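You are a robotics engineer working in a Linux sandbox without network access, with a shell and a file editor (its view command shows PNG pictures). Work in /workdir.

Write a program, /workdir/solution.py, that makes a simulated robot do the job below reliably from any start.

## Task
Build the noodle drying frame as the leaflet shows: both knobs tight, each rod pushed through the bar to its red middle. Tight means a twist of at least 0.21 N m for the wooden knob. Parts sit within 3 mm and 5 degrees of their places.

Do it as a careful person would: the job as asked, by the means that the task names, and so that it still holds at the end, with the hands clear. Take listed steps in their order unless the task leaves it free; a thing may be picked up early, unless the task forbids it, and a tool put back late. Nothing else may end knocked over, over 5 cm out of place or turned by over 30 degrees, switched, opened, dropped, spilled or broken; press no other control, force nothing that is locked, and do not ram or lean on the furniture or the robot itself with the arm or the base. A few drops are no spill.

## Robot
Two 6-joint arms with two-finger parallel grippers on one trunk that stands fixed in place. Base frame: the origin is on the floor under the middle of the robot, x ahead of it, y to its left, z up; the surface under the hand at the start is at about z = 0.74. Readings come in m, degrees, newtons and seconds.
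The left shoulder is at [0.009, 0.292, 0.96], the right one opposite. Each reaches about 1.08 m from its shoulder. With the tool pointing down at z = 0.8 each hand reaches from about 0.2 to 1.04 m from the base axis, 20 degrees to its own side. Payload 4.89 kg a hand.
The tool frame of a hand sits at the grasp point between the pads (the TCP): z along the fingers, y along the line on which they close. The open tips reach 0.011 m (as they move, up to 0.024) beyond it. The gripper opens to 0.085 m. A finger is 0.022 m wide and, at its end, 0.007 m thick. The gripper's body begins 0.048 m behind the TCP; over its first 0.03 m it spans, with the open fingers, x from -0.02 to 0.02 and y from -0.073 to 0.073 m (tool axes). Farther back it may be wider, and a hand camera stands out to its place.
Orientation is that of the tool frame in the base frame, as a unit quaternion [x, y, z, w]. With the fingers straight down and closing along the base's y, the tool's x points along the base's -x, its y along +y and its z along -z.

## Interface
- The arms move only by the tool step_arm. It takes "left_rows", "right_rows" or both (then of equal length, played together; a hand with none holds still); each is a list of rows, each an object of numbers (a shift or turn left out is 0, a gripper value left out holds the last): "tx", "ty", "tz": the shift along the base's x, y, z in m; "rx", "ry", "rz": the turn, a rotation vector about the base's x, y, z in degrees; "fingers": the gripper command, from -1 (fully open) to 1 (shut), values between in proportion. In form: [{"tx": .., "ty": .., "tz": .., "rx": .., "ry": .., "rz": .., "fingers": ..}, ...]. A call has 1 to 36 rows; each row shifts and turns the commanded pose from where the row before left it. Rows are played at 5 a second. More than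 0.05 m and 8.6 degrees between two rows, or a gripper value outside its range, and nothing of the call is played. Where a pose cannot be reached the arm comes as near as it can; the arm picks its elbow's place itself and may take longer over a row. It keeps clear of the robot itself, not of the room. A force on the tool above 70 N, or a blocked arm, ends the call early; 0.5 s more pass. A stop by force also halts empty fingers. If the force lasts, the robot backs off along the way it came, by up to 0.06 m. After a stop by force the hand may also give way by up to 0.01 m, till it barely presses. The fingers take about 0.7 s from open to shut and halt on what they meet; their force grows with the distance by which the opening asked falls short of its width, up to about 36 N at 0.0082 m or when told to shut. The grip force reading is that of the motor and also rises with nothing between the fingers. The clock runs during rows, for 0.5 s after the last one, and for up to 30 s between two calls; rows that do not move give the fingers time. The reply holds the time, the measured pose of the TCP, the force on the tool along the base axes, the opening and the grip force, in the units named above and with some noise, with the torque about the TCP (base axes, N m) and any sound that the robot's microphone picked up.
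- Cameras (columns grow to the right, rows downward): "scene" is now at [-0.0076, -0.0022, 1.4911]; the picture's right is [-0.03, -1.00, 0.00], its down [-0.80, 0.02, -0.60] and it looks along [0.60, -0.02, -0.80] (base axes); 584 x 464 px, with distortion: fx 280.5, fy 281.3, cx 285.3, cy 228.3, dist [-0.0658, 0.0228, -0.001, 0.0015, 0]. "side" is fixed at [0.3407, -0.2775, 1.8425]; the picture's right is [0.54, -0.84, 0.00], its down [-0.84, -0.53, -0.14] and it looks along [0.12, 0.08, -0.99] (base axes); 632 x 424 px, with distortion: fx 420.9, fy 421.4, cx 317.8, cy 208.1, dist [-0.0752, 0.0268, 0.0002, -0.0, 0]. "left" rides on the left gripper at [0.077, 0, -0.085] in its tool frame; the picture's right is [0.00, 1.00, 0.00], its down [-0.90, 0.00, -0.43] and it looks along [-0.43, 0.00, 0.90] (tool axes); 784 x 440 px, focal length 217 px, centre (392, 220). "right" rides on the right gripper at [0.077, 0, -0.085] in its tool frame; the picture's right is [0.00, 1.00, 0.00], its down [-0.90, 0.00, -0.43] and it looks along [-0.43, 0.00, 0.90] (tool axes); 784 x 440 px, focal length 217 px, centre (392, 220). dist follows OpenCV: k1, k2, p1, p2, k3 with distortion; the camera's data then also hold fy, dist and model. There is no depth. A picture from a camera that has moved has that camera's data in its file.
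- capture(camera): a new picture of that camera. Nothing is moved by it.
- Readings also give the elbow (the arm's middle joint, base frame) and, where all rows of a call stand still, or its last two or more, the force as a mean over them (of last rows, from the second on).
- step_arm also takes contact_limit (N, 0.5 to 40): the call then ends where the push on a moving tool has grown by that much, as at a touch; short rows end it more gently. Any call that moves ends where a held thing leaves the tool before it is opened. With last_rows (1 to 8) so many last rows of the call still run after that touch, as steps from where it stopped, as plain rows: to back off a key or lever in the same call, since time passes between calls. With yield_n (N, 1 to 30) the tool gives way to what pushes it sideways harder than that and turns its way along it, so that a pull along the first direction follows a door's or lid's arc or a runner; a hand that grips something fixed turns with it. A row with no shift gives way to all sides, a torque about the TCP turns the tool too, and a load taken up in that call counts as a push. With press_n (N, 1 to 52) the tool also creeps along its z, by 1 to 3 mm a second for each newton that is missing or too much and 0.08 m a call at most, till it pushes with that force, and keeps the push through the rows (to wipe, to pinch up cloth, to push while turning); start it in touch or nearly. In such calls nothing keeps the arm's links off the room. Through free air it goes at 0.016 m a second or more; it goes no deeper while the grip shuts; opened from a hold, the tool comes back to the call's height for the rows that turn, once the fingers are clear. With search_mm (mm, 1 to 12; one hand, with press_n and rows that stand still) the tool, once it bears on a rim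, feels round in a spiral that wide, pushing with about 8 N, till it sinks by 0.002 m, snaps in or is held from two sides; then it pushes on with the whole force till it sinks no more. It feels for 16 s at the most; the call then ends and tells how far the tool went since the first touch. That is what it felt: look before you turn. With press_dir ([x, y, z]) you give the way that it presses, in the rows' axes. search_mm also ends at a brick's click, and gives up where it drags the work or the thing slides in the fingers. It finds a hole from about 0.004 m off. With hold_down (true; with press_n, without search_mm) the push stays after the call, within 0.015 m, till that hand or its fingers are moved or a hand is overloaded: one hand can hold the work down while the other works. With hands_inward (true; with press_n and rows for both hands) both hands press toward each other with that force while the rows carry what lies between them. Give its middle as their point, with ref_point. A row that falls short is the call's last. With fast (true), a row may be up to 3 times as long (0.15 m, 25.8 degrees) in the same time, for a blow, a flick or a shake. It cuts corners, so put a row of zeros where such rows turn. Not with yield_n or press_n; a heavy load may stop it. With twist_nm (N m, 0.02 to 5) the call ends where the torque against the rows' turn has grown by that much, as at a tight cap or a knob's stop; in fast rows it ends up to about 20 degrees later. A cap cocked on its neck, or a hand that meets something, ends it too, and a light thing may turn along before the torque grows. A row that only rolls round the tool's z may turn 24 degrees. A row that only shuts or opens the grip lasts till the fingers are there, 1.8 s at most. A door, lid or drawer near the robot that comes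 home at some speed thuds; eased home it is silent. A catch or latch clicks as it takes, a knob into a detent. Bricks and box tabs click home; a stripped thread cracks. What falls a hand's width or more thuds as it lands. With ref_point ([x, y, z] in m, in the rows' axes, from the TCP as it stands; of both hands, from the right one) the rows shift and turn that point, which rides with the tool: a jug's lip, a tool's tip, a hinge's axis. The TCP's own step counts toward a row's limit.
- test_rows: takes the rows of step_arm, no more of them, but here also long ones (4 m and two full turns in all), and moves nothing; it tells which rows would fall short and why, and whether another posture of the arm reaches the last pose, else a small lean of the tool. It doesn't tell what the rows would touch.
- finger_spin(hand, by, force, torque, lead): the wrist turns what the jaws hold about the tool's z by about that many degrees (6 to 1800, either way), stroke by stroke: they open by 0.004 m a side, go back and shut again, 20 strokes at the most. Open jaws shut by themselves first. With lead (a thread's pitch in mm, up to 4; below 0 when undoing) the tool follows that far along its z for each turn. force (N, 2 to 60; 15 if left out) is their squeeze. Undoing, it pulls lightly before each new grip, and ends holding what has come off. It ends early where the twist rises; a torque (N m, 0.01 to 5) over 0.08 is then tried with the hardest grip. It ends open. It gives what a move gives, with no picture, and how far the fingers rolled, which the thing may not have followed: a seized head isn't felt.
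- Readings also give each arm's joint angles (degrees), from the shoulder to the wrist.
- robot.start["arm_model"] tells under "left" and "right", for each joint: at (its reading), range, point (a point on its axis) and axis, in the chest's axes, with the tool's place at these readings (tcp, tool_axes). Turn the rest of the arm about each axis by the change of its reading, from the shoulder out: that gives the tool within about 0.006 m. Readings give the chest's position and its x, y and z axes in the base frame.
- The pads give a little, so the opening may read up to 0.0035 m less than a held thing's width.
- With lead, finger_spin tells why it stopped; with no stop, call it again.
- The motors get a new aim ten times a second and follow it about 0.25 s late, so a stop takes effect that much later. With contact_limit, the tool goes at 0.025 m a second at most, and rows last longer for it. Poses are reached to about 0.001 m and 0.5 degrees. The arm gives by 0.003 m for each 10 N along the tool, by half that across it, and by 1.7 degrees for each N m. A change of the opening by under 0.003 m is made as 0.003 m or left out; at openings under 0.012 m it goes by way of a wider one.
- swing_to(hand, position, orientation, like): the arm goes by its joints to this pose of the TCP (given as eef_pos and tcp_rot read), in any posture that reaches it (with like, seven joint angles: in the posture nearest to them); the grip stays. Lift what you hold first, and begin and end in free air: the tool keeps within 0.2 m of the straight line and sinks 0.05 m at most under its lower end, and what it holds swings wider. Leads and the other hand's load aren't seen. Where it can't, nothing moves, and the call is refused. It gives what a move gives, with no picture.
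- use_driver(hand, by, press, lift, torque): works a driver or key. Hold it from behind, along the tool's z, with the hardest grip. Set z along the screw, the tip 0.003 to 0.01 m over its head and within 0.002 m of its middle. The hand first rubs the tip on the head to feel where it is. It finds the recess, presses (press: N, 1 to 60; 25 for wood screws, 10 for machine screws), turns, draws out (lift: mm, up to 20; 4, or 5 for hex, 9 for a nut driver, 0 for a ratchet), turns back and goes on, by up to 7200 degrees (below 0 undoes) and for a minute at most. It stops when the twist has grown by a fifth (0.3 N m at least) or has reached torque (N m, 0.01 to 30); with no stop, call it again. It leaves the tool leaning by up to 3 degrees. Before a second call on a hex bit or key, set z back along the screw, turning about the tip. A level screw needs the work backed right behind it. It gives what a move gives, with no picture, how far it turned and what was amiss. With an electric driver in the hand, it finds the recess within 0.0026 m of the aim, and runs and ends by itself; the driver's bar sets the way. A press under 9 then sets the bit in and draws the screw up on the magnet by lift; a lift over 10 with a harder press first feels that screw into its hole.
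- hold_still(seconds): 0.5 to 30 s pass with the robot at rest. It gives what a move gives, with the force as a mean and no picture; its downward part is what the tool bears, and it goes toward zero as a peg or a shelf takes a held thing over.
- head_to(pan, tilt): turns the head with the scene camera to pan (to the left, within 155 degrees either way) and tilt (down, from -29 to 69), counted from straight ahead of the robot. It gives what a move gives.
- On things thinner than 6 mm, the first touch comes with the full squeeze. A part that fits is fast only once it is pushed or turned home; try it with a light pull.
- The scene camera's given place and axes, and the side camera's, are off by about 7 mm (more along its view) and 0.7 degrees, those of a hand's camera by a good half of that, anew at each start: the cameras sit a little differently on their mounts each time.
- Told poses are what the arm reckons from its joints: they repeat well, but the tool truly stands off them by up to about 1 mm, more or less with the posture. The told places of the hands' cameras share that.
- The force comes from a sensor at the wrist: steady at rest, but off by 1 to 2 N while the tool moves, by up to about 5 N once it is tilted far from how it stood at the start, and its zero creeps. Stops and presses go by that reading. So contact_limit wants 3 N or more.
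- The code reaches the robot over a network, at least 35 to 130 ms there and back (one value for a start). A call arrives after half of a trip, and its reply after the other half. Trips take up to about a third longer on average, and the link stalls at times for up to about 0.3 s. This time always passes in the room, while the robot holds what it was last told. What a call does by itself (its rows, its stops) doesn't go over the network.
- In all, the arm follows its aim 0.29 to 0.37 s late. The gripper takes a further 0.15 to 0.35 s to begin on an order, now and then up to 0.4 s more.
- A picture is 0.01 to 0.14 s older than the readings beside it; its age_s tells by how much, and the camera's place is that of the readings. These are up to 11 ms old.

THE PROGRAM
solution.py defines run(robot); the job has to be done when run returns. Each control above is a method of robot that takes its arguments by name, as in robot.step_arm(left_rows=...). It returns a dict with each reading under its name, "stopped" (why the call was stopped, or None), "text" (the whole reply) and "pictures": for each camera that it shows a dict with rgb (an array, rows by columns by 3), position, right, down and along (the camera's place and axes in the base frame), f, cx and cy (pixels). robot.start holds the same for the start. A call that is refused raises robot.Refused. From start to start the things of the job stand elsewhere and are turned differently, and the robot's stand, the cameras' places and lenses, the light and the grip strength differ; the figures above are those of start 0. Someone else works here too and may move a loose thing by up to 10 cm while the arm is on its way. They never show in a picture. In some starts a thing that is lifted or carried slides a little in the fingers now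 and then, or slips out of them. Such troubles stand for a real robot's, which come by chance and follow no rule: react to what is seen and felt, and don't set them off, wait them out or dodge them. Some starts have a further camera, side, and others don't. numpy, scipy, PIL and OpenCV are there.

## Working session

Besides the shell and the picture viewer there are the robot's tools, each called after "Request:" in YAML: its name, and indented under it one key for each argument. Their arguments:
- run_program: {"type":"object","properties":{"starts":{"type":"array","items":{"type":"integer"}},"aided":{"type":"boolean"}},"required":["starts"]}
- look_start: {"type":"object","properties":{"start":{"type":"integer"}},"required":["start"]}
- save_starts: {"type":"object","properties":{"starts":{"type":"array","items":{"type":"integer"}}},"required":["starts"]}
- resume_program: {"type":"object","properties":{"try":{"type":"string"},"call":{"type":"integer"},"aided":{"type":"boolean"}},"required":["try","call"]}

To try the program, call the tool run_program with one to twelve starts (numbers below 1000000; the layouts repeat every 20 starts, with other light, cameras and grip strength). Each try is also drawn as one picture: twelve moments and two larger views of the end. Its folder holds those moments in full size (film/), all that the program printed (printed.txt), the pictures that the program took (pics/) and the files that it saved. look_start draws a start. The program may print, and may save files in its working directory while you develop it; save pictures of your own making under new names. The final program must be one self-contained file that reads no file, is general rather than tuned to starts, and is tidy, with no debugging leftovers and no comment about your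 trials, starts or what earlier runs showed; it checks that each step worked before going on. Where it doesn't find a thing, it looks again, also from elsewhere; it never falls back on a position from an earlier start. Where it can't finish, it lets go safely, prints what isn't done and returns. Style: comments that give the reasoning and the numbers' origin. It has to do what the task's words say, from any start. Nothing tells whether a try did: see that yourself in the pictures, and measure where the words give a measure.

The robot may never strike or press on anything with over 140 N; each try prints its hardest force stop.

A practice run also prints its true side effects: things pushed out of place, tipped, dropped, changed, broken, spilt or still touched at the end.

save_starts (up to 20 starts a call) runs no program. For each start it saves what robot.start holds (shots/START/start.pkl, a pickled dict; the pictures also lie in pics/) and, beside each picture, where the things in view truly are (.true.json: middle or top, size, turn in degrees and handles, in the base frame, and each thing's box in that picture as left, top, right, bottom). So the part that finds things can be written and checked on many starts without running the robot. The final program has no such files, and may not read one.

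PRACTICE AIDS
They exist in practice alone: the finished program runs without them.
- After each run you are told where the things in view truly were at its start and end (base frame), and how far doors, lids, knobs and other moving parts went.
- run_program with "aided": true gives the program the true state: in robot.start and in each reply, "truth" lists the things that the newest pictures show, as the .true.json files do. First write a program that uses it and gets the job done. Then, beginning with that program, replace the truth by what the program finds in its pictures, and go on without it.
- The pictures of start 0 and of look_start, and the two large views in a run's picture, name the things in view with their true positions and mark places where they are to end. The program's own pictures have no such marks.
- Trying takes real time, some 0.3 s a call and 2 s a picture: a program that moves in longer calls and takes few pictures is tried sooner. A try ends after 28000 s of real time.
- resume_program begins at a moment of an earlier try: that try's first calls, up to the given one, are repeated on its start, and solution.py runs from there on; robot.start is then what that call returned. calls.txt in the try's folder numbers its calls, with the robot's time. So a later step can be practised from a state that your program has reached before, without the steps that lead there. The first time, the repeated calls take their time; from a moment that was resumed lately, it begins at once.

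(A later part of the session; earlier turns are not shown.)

```bash
cd /workdir && cat src/d_motion* src/e_scene*
```

```text
# ----------------------------------------------------------------------------------- motion

MARGIN = 0.02       # kept in transit: the arm cuts corners, and a load may slide in the fingers
FAR = 0.03          # wider gaps than this are all alike
TOUCH = 5           # newtons that count as a touch; the sensor is off by 1 to 2 N while moving
# Degrees of each joint that move the hand by about 15 mm: the step for checking a path.
JOINT_STEP = np.array([1.2, 1.2, 1.6, 3, 3, 5])


class Trouble(Exception):
    """A step has not worked; the job takes stock and has another go."""


def gaps(points, solids, radius=0.0):
    """For each set in a stack of points (or balls), its least distance from the solids."""
    least = np.full(len(points), FAR)
    low, high = points.min(1) - FAR - np.max(radius), points.max(1) + FAR + np.max(radius)
    for solid in solids:
        rows = np.all((low < solid.high) & (high > solid.low), -1)
        if rows.any():
            least[rows] = np.minimum(least[rows], (solid.distance(points[rows]) - radius).min(1))
    return least


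def paced(poses, speed=1.0):
    """The rows along a run of poses, speeding up and slowing down over three rows.

    At full speed a row is 0.04 m or 7.5 degrees, a little under what step_arm allows.
    """
    steps = change(poses[:-1], poses[1:])
    sizes = np.maximum(norm(steps[:, :3]) / 0.04, norm(steps[:, 3:]) / 7.5) / speed
    way = np.concatenate([[0], np.cumsum(sizes + 1e-9)])
    k = np.arange(int(way[-1]) + 3)
    share = np.cumsum(np.minimum(np.minimum(k, k[::-1]) + 1, 3))
    at = np.interp(share / share[-1] * way[-1], way, np.arange(len(poses)))
    index = np.minimum(at.astype(int), len(steps) - 1)
    return changed(poses[index], steps[index] * (at - index)[:, None])


class Rig:
    """The robot in its room: readings, pictures, and moves that keep clear of what is known."""

    def __init__(self, robot):
        self.robot, self.state = robot, dict(robot.start)
        self.arms = {hand: Arm(robot.start, hand) for hand in HANDS}
        self.mounts = {camera: Thing(T=pose()) for camera in (*HANDS, 'scene')}
        self.things, self.room = [], []

    def tcp(self, hand):
        return pose(self.state[hand + '_eef_pos'],
                    Rotation.from_quat(self.state[hand + '_tcp_rot']).as_matrix())

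    def width(self, hand):
        return min(self.state[hand + '_gripper_width'], JAW)

    def load(self, hand):
        return next((thing for thing in self.things if thing.hand == hand), None)

    def call(self, control, **arguments):
        """Work a control, keep the readings, and notice if a hand has lost its load."""
        reply = getattr(self.robot, control)(**arguments)
        self.state.update(reply)
        for hand in HANDS:
            thing = self.load(hand)
            if thing:
                thing.pose = self.tcp(hand) @ thing.in_hand
                # The thinnest part, a rod, reads 9.6 mm between the pads.
                if 'left the tool' in (reply['stopped'] or '') or self.width(hand) < 0.005:
                    thing.lose()
                    raise Trouble(f'the {thing.kind} has slipped out of the fingers')
        return reply

    def force(self, hand):
        """Force and torque on the tool at rest, where the sensor is steady."""
        self.call('hold_still', seconds=0.6)
        return np.concatenate([self.state[hand + key] for key in ('_contact_force',
                                                                  '_wrist_torque')])

    def picture(self, camera):
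        picture = self.call('capture', camera=camera)['pictures'][camera]
        return View(picture, camera, self.mounts[camera],
                    [s for hand in HANDS for s in self.body(hand)])

    def body(self, hand):
        return self.arms[hand].solids(self.tcp(hand), self.width(hand))

    def jaws(self, hand, width):
        self.call('step_arm', **{hand + '_rows': [{'fingers': 1 - 2 * min(width, JAW) / JAW}]})

    def play(self, hand, poses, **options):
        """Move through the poses, a row each; tells whether a touch has ended the move.

        Rows count from the measured pose, so that errors do not add up. A last row of zeros
        lets the arm come to rest before the next picture.
        """
        for k in range(0, len(poses), 35):
            run = np.concatenate([self.tcp(hand)[None], poses[k:k + 35]])
            rows = [dict(zip(('tx', 'ty', 'tz', 'rx', 'ry', 'rz'), step.tolist()))
                    for step in change(run[:-1], run[1:])]
            reply = self.call('step_arm', **{hand + '_rows': rows + [{}]}, **options)
            if reply['stopped'] and options:
                return True
            if reply['stopped'] or 'out of reach' in reply['text']:
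                raise Trouble(f'the {hand} arm did not get there: {reply["stopped"] or "no reach"}')
        return False

    def glide(self, hand, goal, speed=0.5):
        self.play(hand, paced(np.array([self.tcp(hand), goal]), speed))

    def feel(self, hand, goal, limit=TOUCH):
        """Go straight on until there or until a touch; short rows make the stop gentle."""
        start = self.tcp(hand)
        way = change(start, goal)
        count = 1 + int(max(norm(way[:3]) / 0.004, norm(way[3:]) / 2))
        return self.play(hand, changed(start, way * np.linspace(0, 1, count + 1)[1:, None]),
                         contact_limit=limit)

    def obstacles(self, hand, ignore=()):
        """What a hand has to keep clear of; `ignore` may name things and the other hand."""
        things = [t for t in self.things if t.hand != hand and t not in ignore]
        other = [] if OTHER[hand] in ignore else self.arms[OTHER[hand]].guard(
            self.tcp(OTHER[hand]), self.width(OTHER[hand]))
        return self.room + solids_of(things) + other

    def clearance(self, hand, poses, solids, width=None):
        """The least gap at each tool pose, below zero if the arm cannot take it.

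        With no width given it is for the hand as it is, with its load.
        """
        arm, thing = self.arms[hand], self.load(hand)
        points = gripper(self.width(hand) if width is None else width).points
        if thing and width is None:
            points = np.vstack([points, carry(thing.in_hand, thing.shape.points[::3])])
        q, spare = arm.solve(poses)
        points, balls = carry(poses, points), arm.balls(q)
        # The links are modelled more roughly than the gripper, so they get a centimetre more.
        free = norm(arm.ball_place - arm.points[0]) > 0.25
        inner = arm.ball_link < 4
        folded = norm(points[:, ::12, None] - balls[:, None, inner]) - arm.ball_radius[inner]
        # A joint's limit is one more obstacle, with 5 mm for each degree.
        return np.min([gaps(points, solids), folded.min((1, 2)), (spare - 2) * 0.005,
                       gaps(balls[:, free], solids, arm.ball_radius[free] + 0.01)], 0)

    def route(self, hand, goal):
        """Runs of poses that lead to the goal, each straight in the joints' angles.

        It is the shortest way through a handful of poses above and behind both ends. Links of
        that net are only checked once a shortest way would use them.
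        """
        arm, solids = self.arms[hand], self.obstacles(hand)
        ends = np.array([self.tcp(hand), goal])
        at_ends = self.clearance(hand, ends, solids)

        def clear(poses, margin):
            # An end may lie in a tight spot; the full margin is only due some way from it.
            away = change(ends[:, None], poses)
            away = norm(away[..., :3]) + 0.002 * norm(away[..., 3:])
            due = at_ends[:, None] - 0.0015 + 0.4 * np.maximum(away - 0.04, 0)
            return self.clearance(hand, poses, solids) > np.minimum(due.min(0), margin).clip(-0.1)

        nodes = np.array([shifted(T, up * Z - back * T[:3, 2] - near * X) for T in ends
                          for up, back, near in ((0.06, 0, 0), (0.14, 0, 0), (0.28, 0, 0),
                                                 (0, 0.07, 0), (0.1, 0.1, 0), (0.1, 0, 0.12))])
        # There may be room to wind the wrist at one end only.
        q = arm.solve(nodes)[0]
        nodes = np.concatenate([nodes, arm.tcp(np.column_stack([q[:, :5], q[::-1, 5]]))])
        efforts = [(0, MARGIN), (50, MARGIN), (120, MARGIN * 0.6), (200, MARGIN * 0.4)]
        for more, margin in efforts if at_ends[1] > 0 else ():
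            q = arm.solve(ends)[0]
            extra = arm.tcp(q[0] + RNG.uniform(0, 1, (more, 1)) * (q[1] - q[0])
                            + RNG.normal(0, 12, (more, 6)))
            extra = shifted(extra, RNG.uniform([-0.2, 0, 0], [0.05, 0, 0.25], (more, 3)))
            net = np.concatenate([nodes, extra])
            net = np.concatenate([ends, net[clear(net, margin)]])
            q = arm.solve(net)[0]
            sizes = np.abs((q[:, None] - q) / JOINT_STEP)
            cost, runs = norm(sizes) + 6, {}
            for _ in range(150):
                before = dijkstra(cost, indices=1, return_predecessors=True)[1]
                if before[0] < 0:
                    break
                path = [0]
                while path[-1] != 1:
                    path.append(before[path[-1]])
                for a, b in zip(path, path[1:]):
                    if (a, b) not in runs:
                        run = arm.tcp(np.linspace(q[a], q[b], 2 + int(sizes[a, b].max())))
                        run[[0, -1]] = net[[a, b]]
                        if not (clear(run[::5], margin).all() and clear(run, margin).all()):
                            cost[a, b] = cost[b, a] = np.inf
                            break
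                        runs[a, b] = run
                else:
                    return [runs[link] for link in zip(path, path[1:])]
        raise Trouble(f'no clear way for the {hand} arm')

    def travel(self, hand, goal):
        way = change(self.tcp(hand), goal)
        if norm(way[:3]) > 0.002 or norm(way[3:]) > 1:
            self.play(hand, np.concatenate([paced(run) for run in self.route(hand, goal)]))

    def watch(self, hand, target, wishes, upright=False, also=()):
        """Point a hand's camera at a target from about one of the wished offsets.

        Tells whether there was such a place, with a free line of sight and clear of the solids
        in `also` too.
        """
        if not self.load(hand) and self.width(hand) < 0.07:
            self.jaws(hand, JAW)        # out of the picture's middle
        wishes, count = np.atleast_2d(wishes), 1500
        stray = RNG.normal(size=(count, 3)) * np.linspace(0, 0.12, count)[:, None]
        eyes = target + wishes[RNG.integers(0, len(wishes), count)] + stray
        # Upside down, the camera has the gripper above it and can get close to the table.
        roll = RNG.uniform(-180, 180, count) * RNG.uniform(0, 1, count)
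        tools = pose(eyes, aim(target - eyes, Z)) @ turn(Z, roll + 180 * upright) @ inv(CAMERA)
        arm, solids = self.arms[hand], self.obstacles(hand) + list(also)
        q, spare = arm.solve(tools)
        cost = (norm(stray) / 0.02 + np.abs(roll) / 60
                + norm(q - arm.solve(self.tcp(hand))[0]) / 150)
        usable = (spare > 8) & (norm(eyes - target) > 0.12)
        for solid in solids:
            if solid.distance(target) > 0.012:
                usable &= ~solid.hides(target, eyes, 0.005)
        order = np.flatnonzero(usable)[np.argsort(cost[usable])]
        for batch in np.split(order, range(30, len(order), 30))[:20] if len(order) else ():
            for tool in tools[batch[self.clearance(hand, tools[batch], solids) > MARGIN]][:2]:
                try:
                    runs = self.route(hand, tool)
                except Trouble:
                    continue
                self.play(hand, np.concatenate([paced(run) for run in runs]))
                return True
        return False

# -------------------------------------------------------------------------------- the table

SIDE = {'left': np.array([1, 1, 1]), 'right': np.array([1, -1, 1])}
# Where the left camera looks, from the base's middle, and from where; the right one mirrors it.
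# The headings differ, and the last view is taken upright with the hand laid far over, so that
# no error of the mount can pass for a shift of the things.
SURVEY = [([0.03, 0.17, 0], [-0.19, 0.05, 0.27]), ([0.08, 0.12, 0], [0.03, -0.16, 0.29]),
          ([0.06, 0.20, 0], [0.0, 0.20, 0.28]), ([0.03, 0.08, 0], [-0.06, 0.17, 0.24])]
OUTSKIRTS = [([0.28, 0.25, 0], [-0.10, 0.05, 0.33]), ([0.05, 0.50, 0], [-0.10, -0.08, 0.30]),
             ([-0.12, 0.20, 0], [0.0, 0.10, 0.32]), ([0.15, 0.0, 0], [0.10, 0.20, 0.30]),
             ([0.0, 0.0, 0], [-0.22, 0.03, 0.14])]
CLEARLY = 10
GOOD = 0.7          # share of its edges that a thing must show; chance fits reach about 0.5


class Bench(Rig):
    """What the robot knows of the table: it finds the parts and keeps track of them."""

    def __init__(self, robot):
        super().__init__(robot)
        self.base, self.board, self.leaflet = map(Thing, ('base', 'board', 'leaflet'))
        self.parts = [Thing(kind) for kind in ['bar'] + 2 * ['post'] + 6 * ['rod'] + 2 * ['knob']]
        self.things = [self.base, self.board, self.leaflet] + self.parts
        self.table_z = TABLE_Z

    def known(self, *but):
        return [thing for thing in self.things if thing.pose is not None and thing not in but]

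    def lying(self):
        return [part for part in self.parts if not part.site and not part.hand]

    def ground(self, *but):
        return Ground(self.table_z, [t for t in self.known(*but) if not t.hand])

    def spot(self, offset):
        """A point at an offset from the base's middle, along the robot's axes."""
        return self.base.pose[:3, 3] + offset

    def park(self, hand):
        """Beside the board, above all that stands on the table and out of the other's way."""
        self.travel(hand, pose([0.5, self.spot(0.47 * SIDE[hand])[1], 1.1], aim(-Z, Y)))

    def find_base(self):
        """Find the base before any arm moves, with whichever camera shows it."""
        pan, tilt = self.state['head pan, tilt']
        for camera, glance in [('scene', 0), ('left', 0), ('right', 0), ('scene', 20),
                               ('scene', -20)]:
            if glance:
                self.call('head_to', pan=pan + glance, tilt=tilt)
            if self.seek(self.base, [self.picture(camera)], Ground(TABLE_Z + BOARD_THICK, [])):
                self.base.pose = self.base.pose @ turn(Z, 0 if self.base.pose[0, 0] > 0 else 180)
                return
        raise Trouble('the base is nowhere to be seen')

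    def furnish(self):
        """Boxes for the room, as the pictures show it round the board."""
        x, y, _ = self.base.pose[:3, 3]
        boxes = [((0.1, 2), 2, (0, self.table_z)),                  # table
                 ((-0.5, 0.165), 0.7, (0, 0.8)),                    # the robot's own stand
                 ((-0.2, -0.02), 0.05, (0.8, 1.7))]                 # its neck
        for side in (1, -1):
            boxes += [((0.1, 2), (y + side * 0.78, side * 2), (0, 2)),          # walls
                      ((x + 0.3, 2), (y + side * 0.55, side * 2), (0, 1.4))]    # plant pots
        if self.leaflet.pose is None:
            boxes.append(((x + 0.22, 2), (-2, y + 0.1), (0, 1.02)))     # wherever it may stand
        self.room = [Solid(box(*ranges)) for ranges in boxes]

    def survey(self):
        """Calibrate both hand cameras on the base and the board, then find the parts."""
        self.find_base()
        self.furnish()
        for hand in HANDS:
            self.glide(hand, shifted(self.tcp(hand), max(1.1 - self.tcp(hand)[2, 3], 0) * Z))
        views = []
        for hand in HANDS[::-1]:
            for k, (target, offset) in enumerate(SURVEY, 1):
                if self.watch(hand, self.spot(target * SIDE[hand]), offset * SIDE[hand],
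                              upright=k == len(SURVEY)):
                    views.append(self.picture(hand))
            self.park(hand)
        self.calibrate(views, self.picture('scene'))

    def calibrate(self, views, overview):
        views = [view for view in views if register(view, self.base) > 0.5]
        if {view.camera for view in views} != set(HANDS):
            raise Trouble('the hand cameras do not show the base')
        # The task's errors of the mounts; the base and the board lie level.
        level = belief([0.02, 0.02, 0.005], [0.3, 0.3, 3])
        beliefs = {self.mounts[hand]: belief(0.004, 0.4) for hand in HANDS}
        beliefs.update({self.base: level, **slacks(views)})
        fit(views, [self.base], beliefs, self.base.solids)
        self.board.pose = self.base.pose @ BOARD_ON_BASE
        beliefs[self.board] = level
        fit(views, [self.base, self.board], beliefs, lambda: solids_of(self.known()), (5, 3, 2))
        self.table_z = self.board.pose[2, 3] - BOARD_THICK / 2
        register(overview, self.base)
        for _ in range(3):
            if self.leaflet.pose is None:
                self.seek(self.leaflet, [overview], Ground(self.table_z, []))
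        self.furnish()
        for part in self.parts:
            self.seek(part, views, self.ground())
        beliefs.update({part: resting(part) for part in self.parts if part.pose is not None})
        fit(views, self.known(self.leaflet), beliefs, lambda: solids_of(self.known()), (2, 1.5))

    def seek(self, thing, views, ground, radius=np.inf):
        """Search the views for a thing; it counts as lost unless they bear it out well."""
        others = self.known(thing)
        thing.anchor = None
        search(thing, views, others, ground, thing.last, radius)
        if thing.match < GOOD or thing.shown < len(thing.shape.points) / 20 or gaps(
                carry(thing.pose, thing.shape.points)[None], solids_of(others))[0] < -0.004:
            thing.pose = None
        return thing.pose is not None

    def examine(self, part, close):
        """Look from one side after another at the place where a part was, until it shows.

        From close by, the way that a knob lies is plain. From farther off, the pictures also
        cover where a part may have been moved or have rolled to.
        """
        part.last = part.last if part.pose is None else part.pose
        target = np.append(part.last[:2, 3], self.table_z + 0.03)
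        hand = 'left' if target[1] > self.spot(0)[1] - 0.03 else 'right'
        self.park(OTHER[hand])
        offset, views = np.array([-0.105, 0, 0.09] if close else [-0.13, 0, 0.24]), []
        for heading in (10, -80, 100, 170):
            if self.watch(hand, target, carry(turn(Z, heading * SIDE[hand][1]), offset[None])):
                views.append(self.picture(hand))
                if len(views) > 1 and self.seek(part, views[-2:], self.ground(part),
                                                0.06 if close else 0.4):
                    return True
        part.pose = None
        return False

    def hunt(self, part):
        """Look all over the table for a part."""
        part.last = None
        for hand in HANDS:
            self.park(OTHER[hand])
            views = []
            for target, offset in SURVEY[:3] + OUTSKIRTS:
                if self.watch(hand, self.spot(target * SIDE[hand]), offset * SIDE[hand]):
                    views.append(self.picture(hand))
                    if len(views) > 1 and self.seek(part, views[-2:], self.ground()):
                        return True
        return False

    def doubt(self, thing):
        """Anchor a thing where it should be. Returns a frame, and along and about its axes how
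        far the thing may have drifted from there, and how far it may have jumped."""
        if thing.hand:          # flat between the pads, where it can slide and swivel
            tool = self.tcp(thing.hand)
            slid = change(thing.gripped, thing.in_hand) * [1, 0, 1, 0, 1, 0]
            thing.anchor = tool @ changed(thing.gripped, slid)
            return tool, [1e-3, 4e-4, 1e-3, 0.4, 1, 0.4], [5e-3, 4e-4, 5e-3, 0.4, 6, 0.4]
        thing.anchor, frame = thing.pose, pose(thing.pose[:3, 3])
        if thing.site:          # with the frame's play; only posts and bar sink home by themselves
            short = thing.site.misfit(thing.pose)[0] * (thing.kind in ROUND)
            thing.anchor = thing.site.nearest(thing.pose, short)
            drift = [2e-3, 1e-3, 1e-3, 0.7, 0.7, 1.5]
            return frame, drift, [0.01 if thing.kind == 'rod' else 3e-3, 1e-3, 3e-3, 1, 1, 1.5]
        if thing is self.base:
            return frame, [1e-3, 1e-3, 2e-4, 0.02, 0.02, 0.2], None
        return frame, [2e-3, 2e-3, 1e-3, 0.7, 0.7, 2], [8e-3, 8e-3, 1e-3, 0.7, 0.7, 5]

    def compare(self, views, focus):
        """Bring the poses up to date with some views; returns the things that they do not show.

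        Things in focus may have jumped, but that is only believed if it fits clearly better.
        The others must lie within a few pixels, and they tie the views to the table.
        """
        def solids():
            return solids_of(self.known())

        things, beliefs = self.known(self.leaflet), slacks(views)
        doubts = {t: self.doubt(t) for t in things if t in focus or t.site or t is self.base}
        for thing, (frame, drift, _) in doubts.items():
            beliefs[thing] = belief(drift[:3], drift[3:], frame[:3, :3])
        fit(views, things, beliefs, solids)
        for thing in focus:
            (frame, _, jump), rival = doubts[thing], copy.copy(thing)
            others, wide = self.known(thing), belief(jump[:3], jump[3:], frame[:3, :3])
            track(rival, views, others, frame, np.array(jump))
            fit(views, [rival], {rival: wide}, lambda: solids_of(others + [rival]))
            self.debug = rival.proof - thing.proof, rival, thing.match
            if rival.proof > thing.proof + CLEARLY:
                thing.pose, beliefs[thing] = rival.pose, wide
                fit(views, things, beliefs, solids)
        for part in self.parts:
            if part.hand:
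                part.in_hand = inv(self.tcp(part.hand)) @ part.pose
        return [t for t in things if t.shown > len(t.shape.points) / 12 and t.match < 0.35]
```

```bash
cd /workdir && cat src/f_plan* src/g_job*
```

```text
# ----------------------------------------------------------------- places, and how to get there

ROUND = ('knob', 'rod')
# The turns that leave a part looking the same, but for a round part's spin.
FLIPS = {'post': [pose(), turn(Z, 180)], 'bar': [pose()] + [turn(axis, 180) for axis in (X, Y, Z)],
         'knob': [pose()], 'rod': [pose(), turn(Y, 180)]}
# Where along its length a part may be gripped.
GRIP_AT = {'post': (0, 0.03, -0.03, 0.06), 'bar': (0, 0.02, -0.02, 0.05, -0.05), 'knob': (0.005, 0),
           'rod': (0.05, -0.05, 0.09, -0.09, 0.06, -0.06, 0)}
THREAD = 0.006      # a knob rests this high on its stud, and has 1 mm a turn to go
SET_BACK = 0.025    # a part first stops this far short of its way in, as it may have slid
HOVER = 0.055       # the fingers first stop this far over a part
RELEASE = 0.012     # the jaws open by this much to let go
TIGHT_GAP = 0.002   # least gap for the fingers when they go in to grip or to place


def levelled(T):
    """A round part's pose, spun so that its y is level."""
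    return pose(T[:3, 3], aim(T[:3, 2], np.cross(Z, T[:3, 2]) + 1e-6 * Y))


def grasps(part):
    """Tool poses in a part's frame that close flat on it, with their widths and costs."""
    # The fingertips go past the part's middle; only flat sides can do with less.
    depths = (0.008, 0.005, 0.002) + (() if part.kind in ROUND else (-0.001, -0.004))
    spin, tilt, along, depth = np.array(list(itertools.product(
        range(0, 360, 15 if part.kind in ROUND else 90), range(0, 360, 10),
        GRIP_AT[part.kind], depths))).T
    axes = turn(Z, spin) @ turn(Y, tilt)
    up = (part.pose @ axes)[:, 2]
    # From above, within about 60 degrees, and with the jaws nearly level.
    keep = (up[:, 2] < -0.45) & (np.abs(up[:, 1]) < 0.55)
    axes, along, depth, up = axes[keep], along[keep], depth[keep], up[keep]
    widths = np.ptp(axes[:, :3, 1] @ part.shape.corners.T, axis=1)
    holds = pose(along[:, None] * Z) @ axes @ pose((depth - tip_reach(widths))[:, None] * Z)
    return holds, widths, (0.008 - depth) / 0.004 + 8 * np.abs(up[:, 1]) + 1 + up[:, 2]


class Site:
    """A place in the frame, and the straight way into it."""
    # The way begins about 7 mm clear of the frame.
    LENGTH = {'post': 0.025, 'bar': 0.041, 'knob': 0.014, 'rod': ROD_HALF + BAR_HALF + 0.008}
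    # The fingers' lean from straight down, away from the robot. Leaning, the hand's camera
    # looks along the part at its hole. A rod is held behind the place where it meets the bar.
    LEAN = {'post': 50, 'bar': 0, 'knob': 0, 'rod': 30}
    GRIP = {'post': 0 * X, 'bar': 0 * X, 'knob': 0.005 * Z, 'rod': -0.05 * X}

    def __init__(self, kind, y, bench, *supports):
        self.kind, self.y, self.bench, self.supports = kind, y, bench, supports
        self.length = self.LENGTH[kind]
        self.hands = ('right',) if kind == 'rod' else HANDS     # the left steadies the frame
        self.checked, self.tries = False, 0

    def __str__(self):
        return self.kind + (f' at {self.y * 1000:+.0f} mm' if self.y else '')

    @property
    def part(self):
        return next((part for part in self.bench.parts if part.site is self), None)

    @property
    def done(self):
        return self.checked and self.part is not None

    def stands(self):
        """The pose of what stands here; if nothing does, of what should."""
        return self.pose() if self.part is None else self.nearest_flip(self.part.pose)

    def pose(self):
        """Where the part belongs, going by the parts that carry it."""
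        base = self.bench.base.pose
        if self.kind == 'post':
            return base @ pose([0, self.y, POST_OVER_BASE])
        if self.kind == 'rod':
            return self.supports[0].stands() @ pose(-self.y * Z) @ turn(Y, 90)
        pins = [(site.stands() @ pose((BAR_OVER_BASE - POST_OVER_BASE) * Z))[:3, 3]
                for site in self.supports]
        if self.kind == 'knob':
            return pose(pins[0] + KNOB_OVER_BAR * base[:3, 2], base[:3, :3])
        right, left = pins
        level = unit(np.cross(left - right, base[:3, 2]))
        return pose((left + right) / 2, aim(np.cross(level, base[:3, 2]), base[:3, 2]))

    def way(self):
        return self.pose()[:3, 2] if self.kind == 'rod' else -self.bench.base.pose[:3, 2]

    def flip_for(self, T):
        """The flip that brings the place's pose nearest to a part's pose T."""
        flips = np.array(FLIPS[self.kind])
        likeness = dot((self.pose() @ flips)[:, :3, :3].swapaxes(1, 2), T[:3, :3].T)
        return flips[(likeness[:, 2] if self.kind in ROUND else likeness.sum(1)).argmax()]

    def nearest_flip(self, T):
        return T @ inv(self.flip_for(T))

    def nearest(self, T, back=0.0):
        """Of the poses that are as good as the place's own, the nearest to T, set back."""
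        S = shifted(self.pose() @ self.flip_for(T), -back * self.way())
        return pose(S[:3, 3], aim(S[:3, 2], T[:3, 1])) if self.kind in ROUND else S

    def misfit(self, T):
        """How far a part at T has still to go, how far it is aside, and by how much turned."""
        S, way = self.nearest(T), self.way()
        short = (S[:3, 3] - T[:3, 3]) @ way
        reach = SHAPES[self.kind].corners[:, 2].max() * np.array([Z, -Z])
        aside = carry(S, reach) - carry(T, reach) - short * way
        return short, norm(aside).max(), norm(change(T, S)[3:])

    def targets(self, part):
        poses = self.pose() @ np.array(FLIPS[self.kind])
        if self.kind in ROUND:
            spins = turn(Z, np.arange(0, 360, 30 if self.kind == 'knob' else 15))
            poses = (np.array([levelled(T) for T in poses])[:, None] @ spins).reshape(-1, 4, 4)
        if part.site is self or (part.hand and self.misfit(part.pose)[1] < 0.01):
            poses = self.nearest(part.pose)[None]
        return poses, np.zeros(len(poses))

    def cost(self, tools, q):
        """How ill each tool pose suits the work at this place."""
        lean = angle(tools[..., :3, 2], turn(Y, -self.LEAN[self.kind])[:3, :3] @ -Z)
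        pads = tools[..., :3, 3] + 0.015 * tools[..., :3, 2]
        cost = lean / 10 + norm(pads - self.pose()[:3, 3] - self.GRIP[self.kind]) / 0.015
        if self.kind == 'knob':     # the wrist has to turn about its axis, and is wound back
            return np.where(lean < 20, cost + lean / 4 + np.abs(q[..., 5] + 140) / 60, np.inf)
        return cost + 5 * (tools[..., 0, 0] > 0.3)      # the camera is better on the near side


class Spot:
    """Any free place on the board, to put a part down and take it anew."""
    kind, length, hands = 'spot', 0.012, HANDS

    def __init__(self, bench):
        self.bench = bench

    def way(self):
        return -Z

    def targets(self, part):
        bench, ground = self.bench, self.bench.ground(part)
        # A knob on its head gets upright by way of its side: a hand cannot turn it in one go.
        rests, costs = (turn(Y, [0, 70, 180]), [0, 20, 40]) if part.kind == 'knob' else \
            (LYING[0] @ turn(Z, [0, 90, 180, 270]), [0] * 4)
        x, y, yaw, rest = np.array(list(itertools.product(
            np.arange(-0.12, 0.13, 0.04), np.arange(-0.36, 0.37, 0.04), range(0, 360, 90),
            range(len(rests))))).T
        rest = rest.astype(int)
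        poses = bench.board.pose @ pose(np.column_stack([x, y, 0 * x])) @ turn(Z, yaw) \
            @ np.array(rests)[rest]
        poses = shifted(poses, (bench.table_z + BOARD_THICK + 0.005 * (part.kind == 'rod')
                                - carry(poses, part.shape.corners)[..., 2].min(1))[:, None] * Z)
        points = carry(poses, part.shape.points[::1 + len(part.shape.points) // 40])
        around = points[:, :, None] + box(0.02, 0.02, (0,))
        free = np.abs(ground.height(around) - bench.table_z - BOARD_THICK).max((1, 2)) < 0.003
        # It is of no use to put a part back as it lay; away from the frame there is more room.
        moved = change(part.pose, poses)
        free &= (norm(moved[:, :3]) > 0.06) | (angle(poses[:, :3, 2], part.pose[:3, 2]) > 45)
        room = SHAPES['base'].solids[0].at(bench.base.pose).distance(poses[:, :3, 3])
        costs = np.array(costs)[rest] + norm(moved[:, :3]) / 0.3 - np.minimum(room, 0.15) / 0.05
        # A few of each kind are enough.
        best = [k for kind in set(zip(rest, yaw)) for k in sorted(
            np.flatnonzero(free & (rest == kind[0]) & (yaw == kind[1])), key=costs.item)[:18:3]]
        if part.kind == 'rod' and part.hand:    # where it lay before, it will not roll away
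            return np.concatenate([part.last[None], poses[best]]), np.append(-10, costs[best])
        return poses[best], costs[best]

    def cost(self, tools, q):
        lean = angle(tools[..., :3, 2], -Z)
        return np.where(lean < 70, lean / 30, np.inf)


Plan = namedtuple('Plan', 'hand hold width opening target')


def choose(rig, part, site):
    """The best clear way to grip a part, unless a hand has it, and to bring it to a place."""
    if part.hand:
        hands, holds, widths, hold_costs = ([part.hand], inv(part.in_hand)[None],
                                            [rig.width(part.hand)], 0)
    else:
        if part.kind in ROUND:
            part.pose = levelled(part.pose)
        hands, (holds, widths, hold_costs) = site.hands, grasps(part)
    targets, target_costs = site.targets(part)
    if not len(targets) or not len(holds):
        return None
    tools, costs = targets[:, None] @ holds, []
    for hand in hands:
        arm = rig.arms[hand]
        (now, _), (first, spare0), (then, spare1) = map(arm.solve, (rig.tcp(hand),
                                                                    part.pose @ holds, tools))
        spare = np.minimum(spare0, spare1)
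        cost = (target_costs[:, None] + hold_costs + site.cost(tools, then)
                + np.maximum(20 - spare, 0) / 5 + (norm(first - now) + norm(then - first)) / 200)
        costs.append(np.where(spare > 4, cost, np.inf))
    costs = np.array(costs)
    solids = {hand: rig.obstacles(hand, ignore=[part]) for hand in hands}

    def clear(hand, poses, width, also=()):
        return rig.clearance(hand, poses, solids[hand] + list(also), width).min() > TIGHT_GAP

    @functools.cache
    def opening(hand, k):
        """The widest opening with which the fingers can go down round the part."""
        down = shifted(part.pose @ holds[k], np.array([0, 0.012, 0.03, HOVER])[:, None] * Z)
        if part.hand or clear(hand, down[:1], widths[k]):
            return next((widths[k] + more for more in (0.024, 0.013, 0.007)
                         if part.hand or clear(hand, down, widths[k] + more, part.solids())), None)
        return None

    way_in = -np.linspace(0, site.length + SET_BACK, 6)[:, None] * site.way()
    order = np.argsort(costs, axis=None)[:np.isfinite(costs).sum()]
    gripping = (option for option in zip(*np.unravel_index(order, costs.shape))
                if opening(hands[option[0]], option[2]))
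    for h, t, k in itertools.islice(gripping, 300):
        hand, tool = hands[h], tools[t, k]
        if clear(hand, shifted(tool, way_in), widths[k]) and \
                clear(hand, tool @ pose([0 * Z, -0.02 * Z, -0.05 * Z]), widths[k] + RELEASE):
            return Plan(hand, holds[k], widths[k], opening(hand, k), targets[t])
    return None

# ---------------------------------------------------------------------------------- the job

TORQUE = 0.3        # N m; the task's 0.21, with room for the sensor's error of about 0.05
PLACED = 0.002, 3   # what counts as in place: inside the task's 3 mm and 5 degrees
TRIES = 10          # for each place


class Job(Bench):
    """The leaflet's steps, each checked before the next."""

    def __init__(self, robot):
        super().__init__(robot)
        posts = [Site('post', y, self) for y in (-POST_Y, POST_Y)]
        self.bar = Site('bar', 0, self, *posts)
        self.sites = (posts + [self.bar] + [Site('knob', post.y, self, post) for post in posts]
                      + [Site('rod', y, self, self.bar) for y in ROD_YS])
        self.steadying = False

    def held(self):
        return self.load('left') or self.load('right')

    def build(self):
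        self.survey()
        upset = False
        while True:
            site = next((site for site in self.sites if not site.done), self.sites[-1])
            site.tries += 1
            if site.tries > TRIES:
                raise Trouble(f'too many tries at the {site}')
            try:
                if upset:
                    self.take_stock(site)
                upset = False
                if not site.done:
                    self.work_on(site)
                elif self.inspect():
                    return
            except Trouble as trouble:
                print(f'{site}: {trouble}')
                upset = True

    def work_on(self, site):
        if site.kind == 'knob' and site.part:
            return self.tighten(site)
        part = self.held() or self.fetch(site)
        if not part:
            return None
        hand = part.hand
        self.present(part, site)
        if site.kind == 'rod':
            self.push_rod(part, site)
        else:
            self.push_down(part, site)
        if site.kind == 'knob':
            self.start_thread(part, site)
            return self.tighten(site)
        self.let_go(part, site)
        self.back_off(hand)
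        self.verify(HANDS, site)
        if not self.steadying:
            self.park(OTHER[hand])
        return None

    def verify(self, hands, *sites):
        self.look(hands, *[site.part for site in sites if site.part])
        for site in sites:
            if site.part:
                short, aside, turned = site.misfit(site.part.pose)
                site.checked = (site.part.match > 0.5 and abs(short) < PLACED[0]
                                and aside < 2 * PLACED[0] and turned < PLACED[1])
        if not all(site.done for site in sites):
            raise Trouble('not in place: ' + ', '.join(str(s) for s in sites if not s.done))

    def inspect(self):
        """With both hands off the frame, look at all of it once more."""
        self.stop_steadying()
        middle = self.bar.pose()[:3, 3]
        hands = [hand for hand in HANDS
                 if self.watch(hand, middle - 0.02 * Z, [-0.14, 0.14, 0.2] * SIDE[hand])]
        self.verify(hands, *self.sites)
        return True

    def take_stock(self, site):
        """After a step has failed, get the hands free of the frame."""
        part = self.held()
        if part:
            self.withdraw(part, site)
            if part.kind != site.kind or site.tries % 2:
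                self.put_down(part)
        self.stop_steadying()
        for hand in HANDS:
            if not self.load(hand):
                self.park(hand)

    # ------------------------------------------------------------------------------ picking up

    def fetch(self, site):
        """Pick up a part for a place. If it has to be turned on the board first, do only that."""
        parts = self.candidates(site)
        for part in parts:
            if part.kind == 'knob' and not self.examine(part, close=True):
                raise Trouble('the knob is not where it was')
            plan = choose(self, part, site)
            if plan and site.kind == 'rod' and not self.steadying:
                self.steady()
                plan = choose(self, part, site)
            if plan:
                return self.pick(part, plan)
        self.stop_steadying()
        for part in parts:
            plan = choose(self, part, Spot(self))
            if plan:
                return self.put_down(self.pick(part, plan))
        raise Trouble(f'no {site.kind} can be gripped')

    def candidates(self, site):
        """The parts that could go to a place, the nearest first; lost ones are looked for."""
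        if site.part:
            return [site.part]
        for part in self.lying():
            if part.pose is None and part.last is not None:
                self.stop_steadying()
                if not self.examine(part, close=False):
                    part.last = None
        parts = [part for part in self.lying() if part.kind == site.kind]
        if all(part.pose is None for part in parts):
            self.stop_steadying()
            if not self.hunt(parts[0]):
                raise Trouble(f'no {site.kind} is to be seen')
        return sorted((part for part in parts if part.pose is not None),
                      key=lambda part: norm(part.pose[:3, 3] - site.pose()[:3, 3]))

    def pick(self, part, plan):
        hand, was = plan.hand, part.pose
        if not self.steadying:
            self.park(OTHER[hand])
        self.travel(hand, shifted(was @ plan.hold, HOVER * Z))
        # It may have been moved meanwhile, and from here it shows best.
        if self.width(hand) < 0.06:
            self.jaws(hand, 0.06)
        self.look([hand], part)
        if part.pose is None or part.match < 0.55:
            part.lose()
            raise Trouble(f'the {part.kind} is not where it was')
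        if part.kind in ROUND:
            part.pose = pose(part.pose[:3, 3], aim(part.pose[:3, 2], was[:3, 1]))
        tool = part.pose @ plan.hold
        if self.clearance(hand, tool[None], self.obstacles(hand, [part]), plan.opening)[0] < 0.0005:
            raise Trouble(f'no room for the fingers at the {part.kind}')
        self.jaws(hand, plan.opening)
        self.glide(hand, shifted(tool, 0.035 * Z))
        touched = self.feel(hand, tool)
        if norm(self.tcp(hand)[:3, 3] - tool[:3, 3]) < 0.004:
            if touched:
                self.glide(hand, shifted(self.tcp(hand), 0.002 * Z))
            self.jaws(hand, 0)
        if abs(self.width(hand) - plan.width + 0.0005) > 0.0025:
            self.jaws(hand, plan.opening)
            self.glide(hand, shifted(tool, HOVER * Z))
            part.lose()
            raise Trouble(f'the fingers have missed the {part.kind}')
        part.in_hand = inv(self.tcp(hand)) @ part.pose
        part.gripped = inv(plan.hold)
        part.hand, site, part.site = hand, part.site, None
        if site is None:
            part.last = part.pose
            self.glide(hand, shifted(self.tcp(hand), HOVER * Z))
            self.look([hand], part)
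        return part

    # ---------------------------------------------------------------------------- letting go

    def let_go(self, part, site=None):
        hand = part.hand
        part.hand, part.anchor, part.site = None, None, site
        if site:
            site.checked = False
        self.jaws(hand, self.width(hand) + RELEASE)

    def back_off(self, hand):
        self.glide(hand, self.tcp(hand) @ pose(-0.05 * Z), speed=0.4)

    def put_down(self, part):
        hand, spot = part.hand, Spot(self)
        plan = choose(self, part, spot)
        if not plan:
            raise Trouble(f'nowhere to put the {part.kind} down')
        self.travel(hand, shifted(plan.target @ plan.hold, (spot.length + SET_BACK) * Z))
        self.look([hand], part)
        tool = plan.target @ inv(part.in_hand)
        self.feel(hand, shifted(tool, spot.length * Z))
        self.feel(hand, shifted(tool, -0.01 * Z), limit=3)
        self.let_go(part)
        self.back_off(hand)
        self.look([hand], part)

    # -------------------------------------------------------------------------------- fitting

    def tool_for(self, part, site, back):
        """The tool pose that puts a held part on its way in, `back` short of its place."""
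        return site.nearest(part.pose, back) @ inv(part.in_hand)

    def engaged(self, part, site):
        short, aside, _ = site.misfit(part.pose)
        return short < site.length - 0.004 and aside < 0.01

    def withdraw(self, part, site):
        if part.kind == site.kind and self.engaged(part, site):
            short = site.misfit(part.pose)[0]
            self.feel(part.hand, shifted(self.tcp(part.hand), (short - site.length) * site.way()),
                      limit=12)

    def present(self, part, site):
        """Hold a part at the beginning of its way in, with the other camera looking on."""
        hand = part.hand
        if site.kind == 'rod' and not self.steadying:
            self.steady()
        self.withdraw(part, site)
        plan = choose(self, part, site)
        if not plan:
            raise Trouble(f'the {part.kind} cannot be fitted as it is held')
        tool = plan.target @ plan.hold
        self.travel(hand, shifted(tool, -(site.length + SET_BACK) * site.way()))
        if site.kind != 'rod':
            # The pads fix the part across the jaws; what is unsure shows best along that line.
            mouth = site.pose()[:3, 3] - {'post': 0.09, 'bar': 0, 'knob': 0.008}[site.kind] * Z
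            wishes = [(0.24 if site.kind == 'bar' else 0.15) * unit(side * tool[:3, 1] + 0.35 * Z
                                                                    + skew * np.cross(tool[:3, 1], Z))
                      for side in (1, -1) for skew in (0.5, -0.5)]
            later = [solid for T in (tool, tool @ pose(-0.05 * Z))
                     for solid in self.arms[hand].guard(T, plan.width + RELEASE)]
            self.watch(OTHER[hand], mouth, wishes, also=later)
        self.line_up(part, site)

    def line_up(self, part, site):
        for k in range(6):
            self.look(HANDS, part)
            if part.match < 0.5:
                raise Trouble(f'the {part.kind} does not show clearly in the fingers')
            short, aside, _ = site.misfit(part.pose)
            # The arm itself lands within about half a millimetre.
            if aside < 0.0007 + 0.0002 * k and abs(short - site.length) < 0.003:
                return
            self.feel(part.hand, self.tool_for(part, site, site.length))
        raise Trouble(f'the {part.kind} does not line up')

    def push_down(self, part, site):
        """Lower a part until it bears, and see that it has gone all the way."""
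        rest = THREAD if site.kind == 'knob' else 0
        for _ in range(3):
            self.feel(part.hand, self.tool_for(part, site, rest - 0.005), limit=6)
            self.look(HANDS, part)
            short, aside, _ = site.misfit(part.pose)
            if abs(short - rest) < 0.0015 and aside < 0.003:
                return
            self.withdraw(part, site)
            self.line_up(part, site)
        raise Trouble(f'the {part.kind} does not go home')

    # ---------------------------------------------------------------------------------- knobs

    def start_thread(self, knob, site):
        """Give a knob its first turn in one grip, about its own axis and under a light push."""
        hand = knob.hand
        self.park(OTHER[hand])
        start, axis = self.tcp(hand), pose(knob.pose[:3, 3])
        turns = np.arange(7.5, 160 - self.arms[hand].solve(start)[0][5], 7.5)
        # 1.2 mm of the arm's give is about 4 N.
        poses = shifted(axis @ turn(-Z, turns) @ inv(axis) @ start,
                        -(0.0012 + 0.001 * turns[:, None] / 360) * Z)
        clear = self.clearance(hand, poses, self.obstacles(hand), self.width(hand)) > 0
        self.play(hand, poses[np.cumprod(clear) > 0], twist_nm=TORQUE)
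        self.let_go(knob, site)
        return hand

    def tighten(self, site):
        knob = site.part
        hand = min(HANDS, key=lambda h: norm(self.tcp(h)[:3, 3] - knob.pose[:3, 3]))
        self.park(OTHER[hand])
        seat, height = site.pose()[:3, 3], max(site.misfit(knob.pose)[0], 0)

        def over_stud(height):
            # The fingertips reach just under the knob's head.
            return pose(seat + (0.014 + height) * Z, aim(-Z, self.tcp(hand)[:3, 1]))

        if norm(self.tcp(hand)[:3, 3] - over_stud(height)[:3, 3]) > 0.02:
            self.travel(hand, over_stud(height + HOVER))
            self.jaws(hand, 0.05)
        # Six turns draw it home; the rest is for strokes that slip.
        for _ in range(7):
            self.feel(hand, over_stud(height))
            reply = self.call('finger_spin', hand=hand, by=720, force=20, torque=TORQUE, lead=1.0)
            if 'twist' in (reply['stopped'] or ''):
                break
            height = max(height - reply.get('fingers rolled', 0) / 360 * 0.001, 0)
        else:
            self.back_off(hand)
            self.look([hand], knob)
            raise Trouble('the knob does not get tight')
        knob.pose = site.nearest(knob.pose)
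        self.jaws(hand, 0.06)
        self.glide(hand, shifted(self.tcp(hand), 0.035 * Z))
        self.verify([hand], site)

    # ----------------------------------------------------------------------------------- rods

    def steady(self):
        """Hold the bar's end with the left hand, whose camera then looks across the rods' holes.

        The posts only stand in their mortises, so a rod that rubs would tip the frame.
        """
        def grip(lean):
            bar = self.bar.stands()
            z = -np.cos(np.radians(lean)) * Z + np.sin(np.radians(lean)) * bar[:3, 2]
            return pose(carry(bar, np.array([-0.158 * Z]))[0] - 0.014 * z, aim(z, -bar[:3, 0]))

        for lean in (55, 65, 45):
            way_in = grip(lean) @ pose([0 * Z, -0.02 * Z, -0.045 * Z])
            if self.clearance('left', way_in, self.obstacles('left', ['right']),
                              0.05).min() > TIGHT_GAP:
                break
        else:
            raise Trouble('the frame cannot be steadied')
        if not self.load('right'):
            self.park('right')
        self.jaws('left', 0.05)
        self.travel('left', way_in[-1])
        self.look(['left'])
        self.steadying = True
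        if self.feel('left', grip(lean)):
            raise Trouble('the fingers have met the frame')
        self.jaws('left', 0.022)
        if abs(self.width('left') - 2 * BAR_HALF) > 0.003:
            raise Trouble('the fingers have missed the bar')

    def stop_steadying(self):
        if self.steadying:
            self.jaws('left', 0.05)
            self.steadying = False
            self.back_off('left')

    def push_rod(self, rod, site):
        """Push a rod through in stages, giving way to whatever presses it sideways."""
        hand, way = rod.hand, site.way()
        free = self.force(hand)
        goal = self.tool_for(rod, site, 0)
        for _ in range(14):
            short = (goal[:3, 3] - self.tcp(hand)[:3, 3]) @ way
            if short < 0.0008:
                break
            step = min(short, 0.02 if short > site.length - 0.035 else 0.045)
            if self.feel(hand, shifted(goal, (step - short) * way), limit=4):
                self.glide(hand, shifted(self.tcp(hand), -0.002 * way))
            push = self.force(hand)[:3] - free[:3]
            push -= (push @ way) * way
            if norm(push) > 0.8:
                goal = shifted(goal, push / 5000)       # the arm gives by about 1 mm for 5 N
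        else:
            raise Trouble('the rod sticks')
        for _ in range(4):
            self.look(HANDS, rod)
            short = site.misfit(rod.pose)[0]
            if abs(short) < 0.001:
                return
            self.feel(hand, shifted(self.tcp(hand), short * way))
        raise Trouble('the rod does not come to its middle')

    # ------------------------------------------------------------------------------- the end

    def leave(self):
        """Put down what is held and take both hands away, as far as that can be done."""
        def free_hand():
            part = self.held()
            if part:
                self.withdraw(part, next(site for site in self.sites if not site.done))
                self.put_down(part)

        for step in (free_hand, self.stop_steadying, lambda: self.park('right'),
                     lambda: self.park('left')):
            try:
                if self.base.pose is not None:
                    step()
            except Trouble as trouble:
                print(f'on leaving: {trouble}')


def run(robot):
    job = Job(robot)
    try:
        job.build()
    except Trouble as trouble:
        print(f'giving up: {trouble}')
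    job.leave()
    undone = [str(site) for site in job.sites if not site.done]
    print('not done: ' + ', '.join(undone) if undone else 'the frame is built')
```

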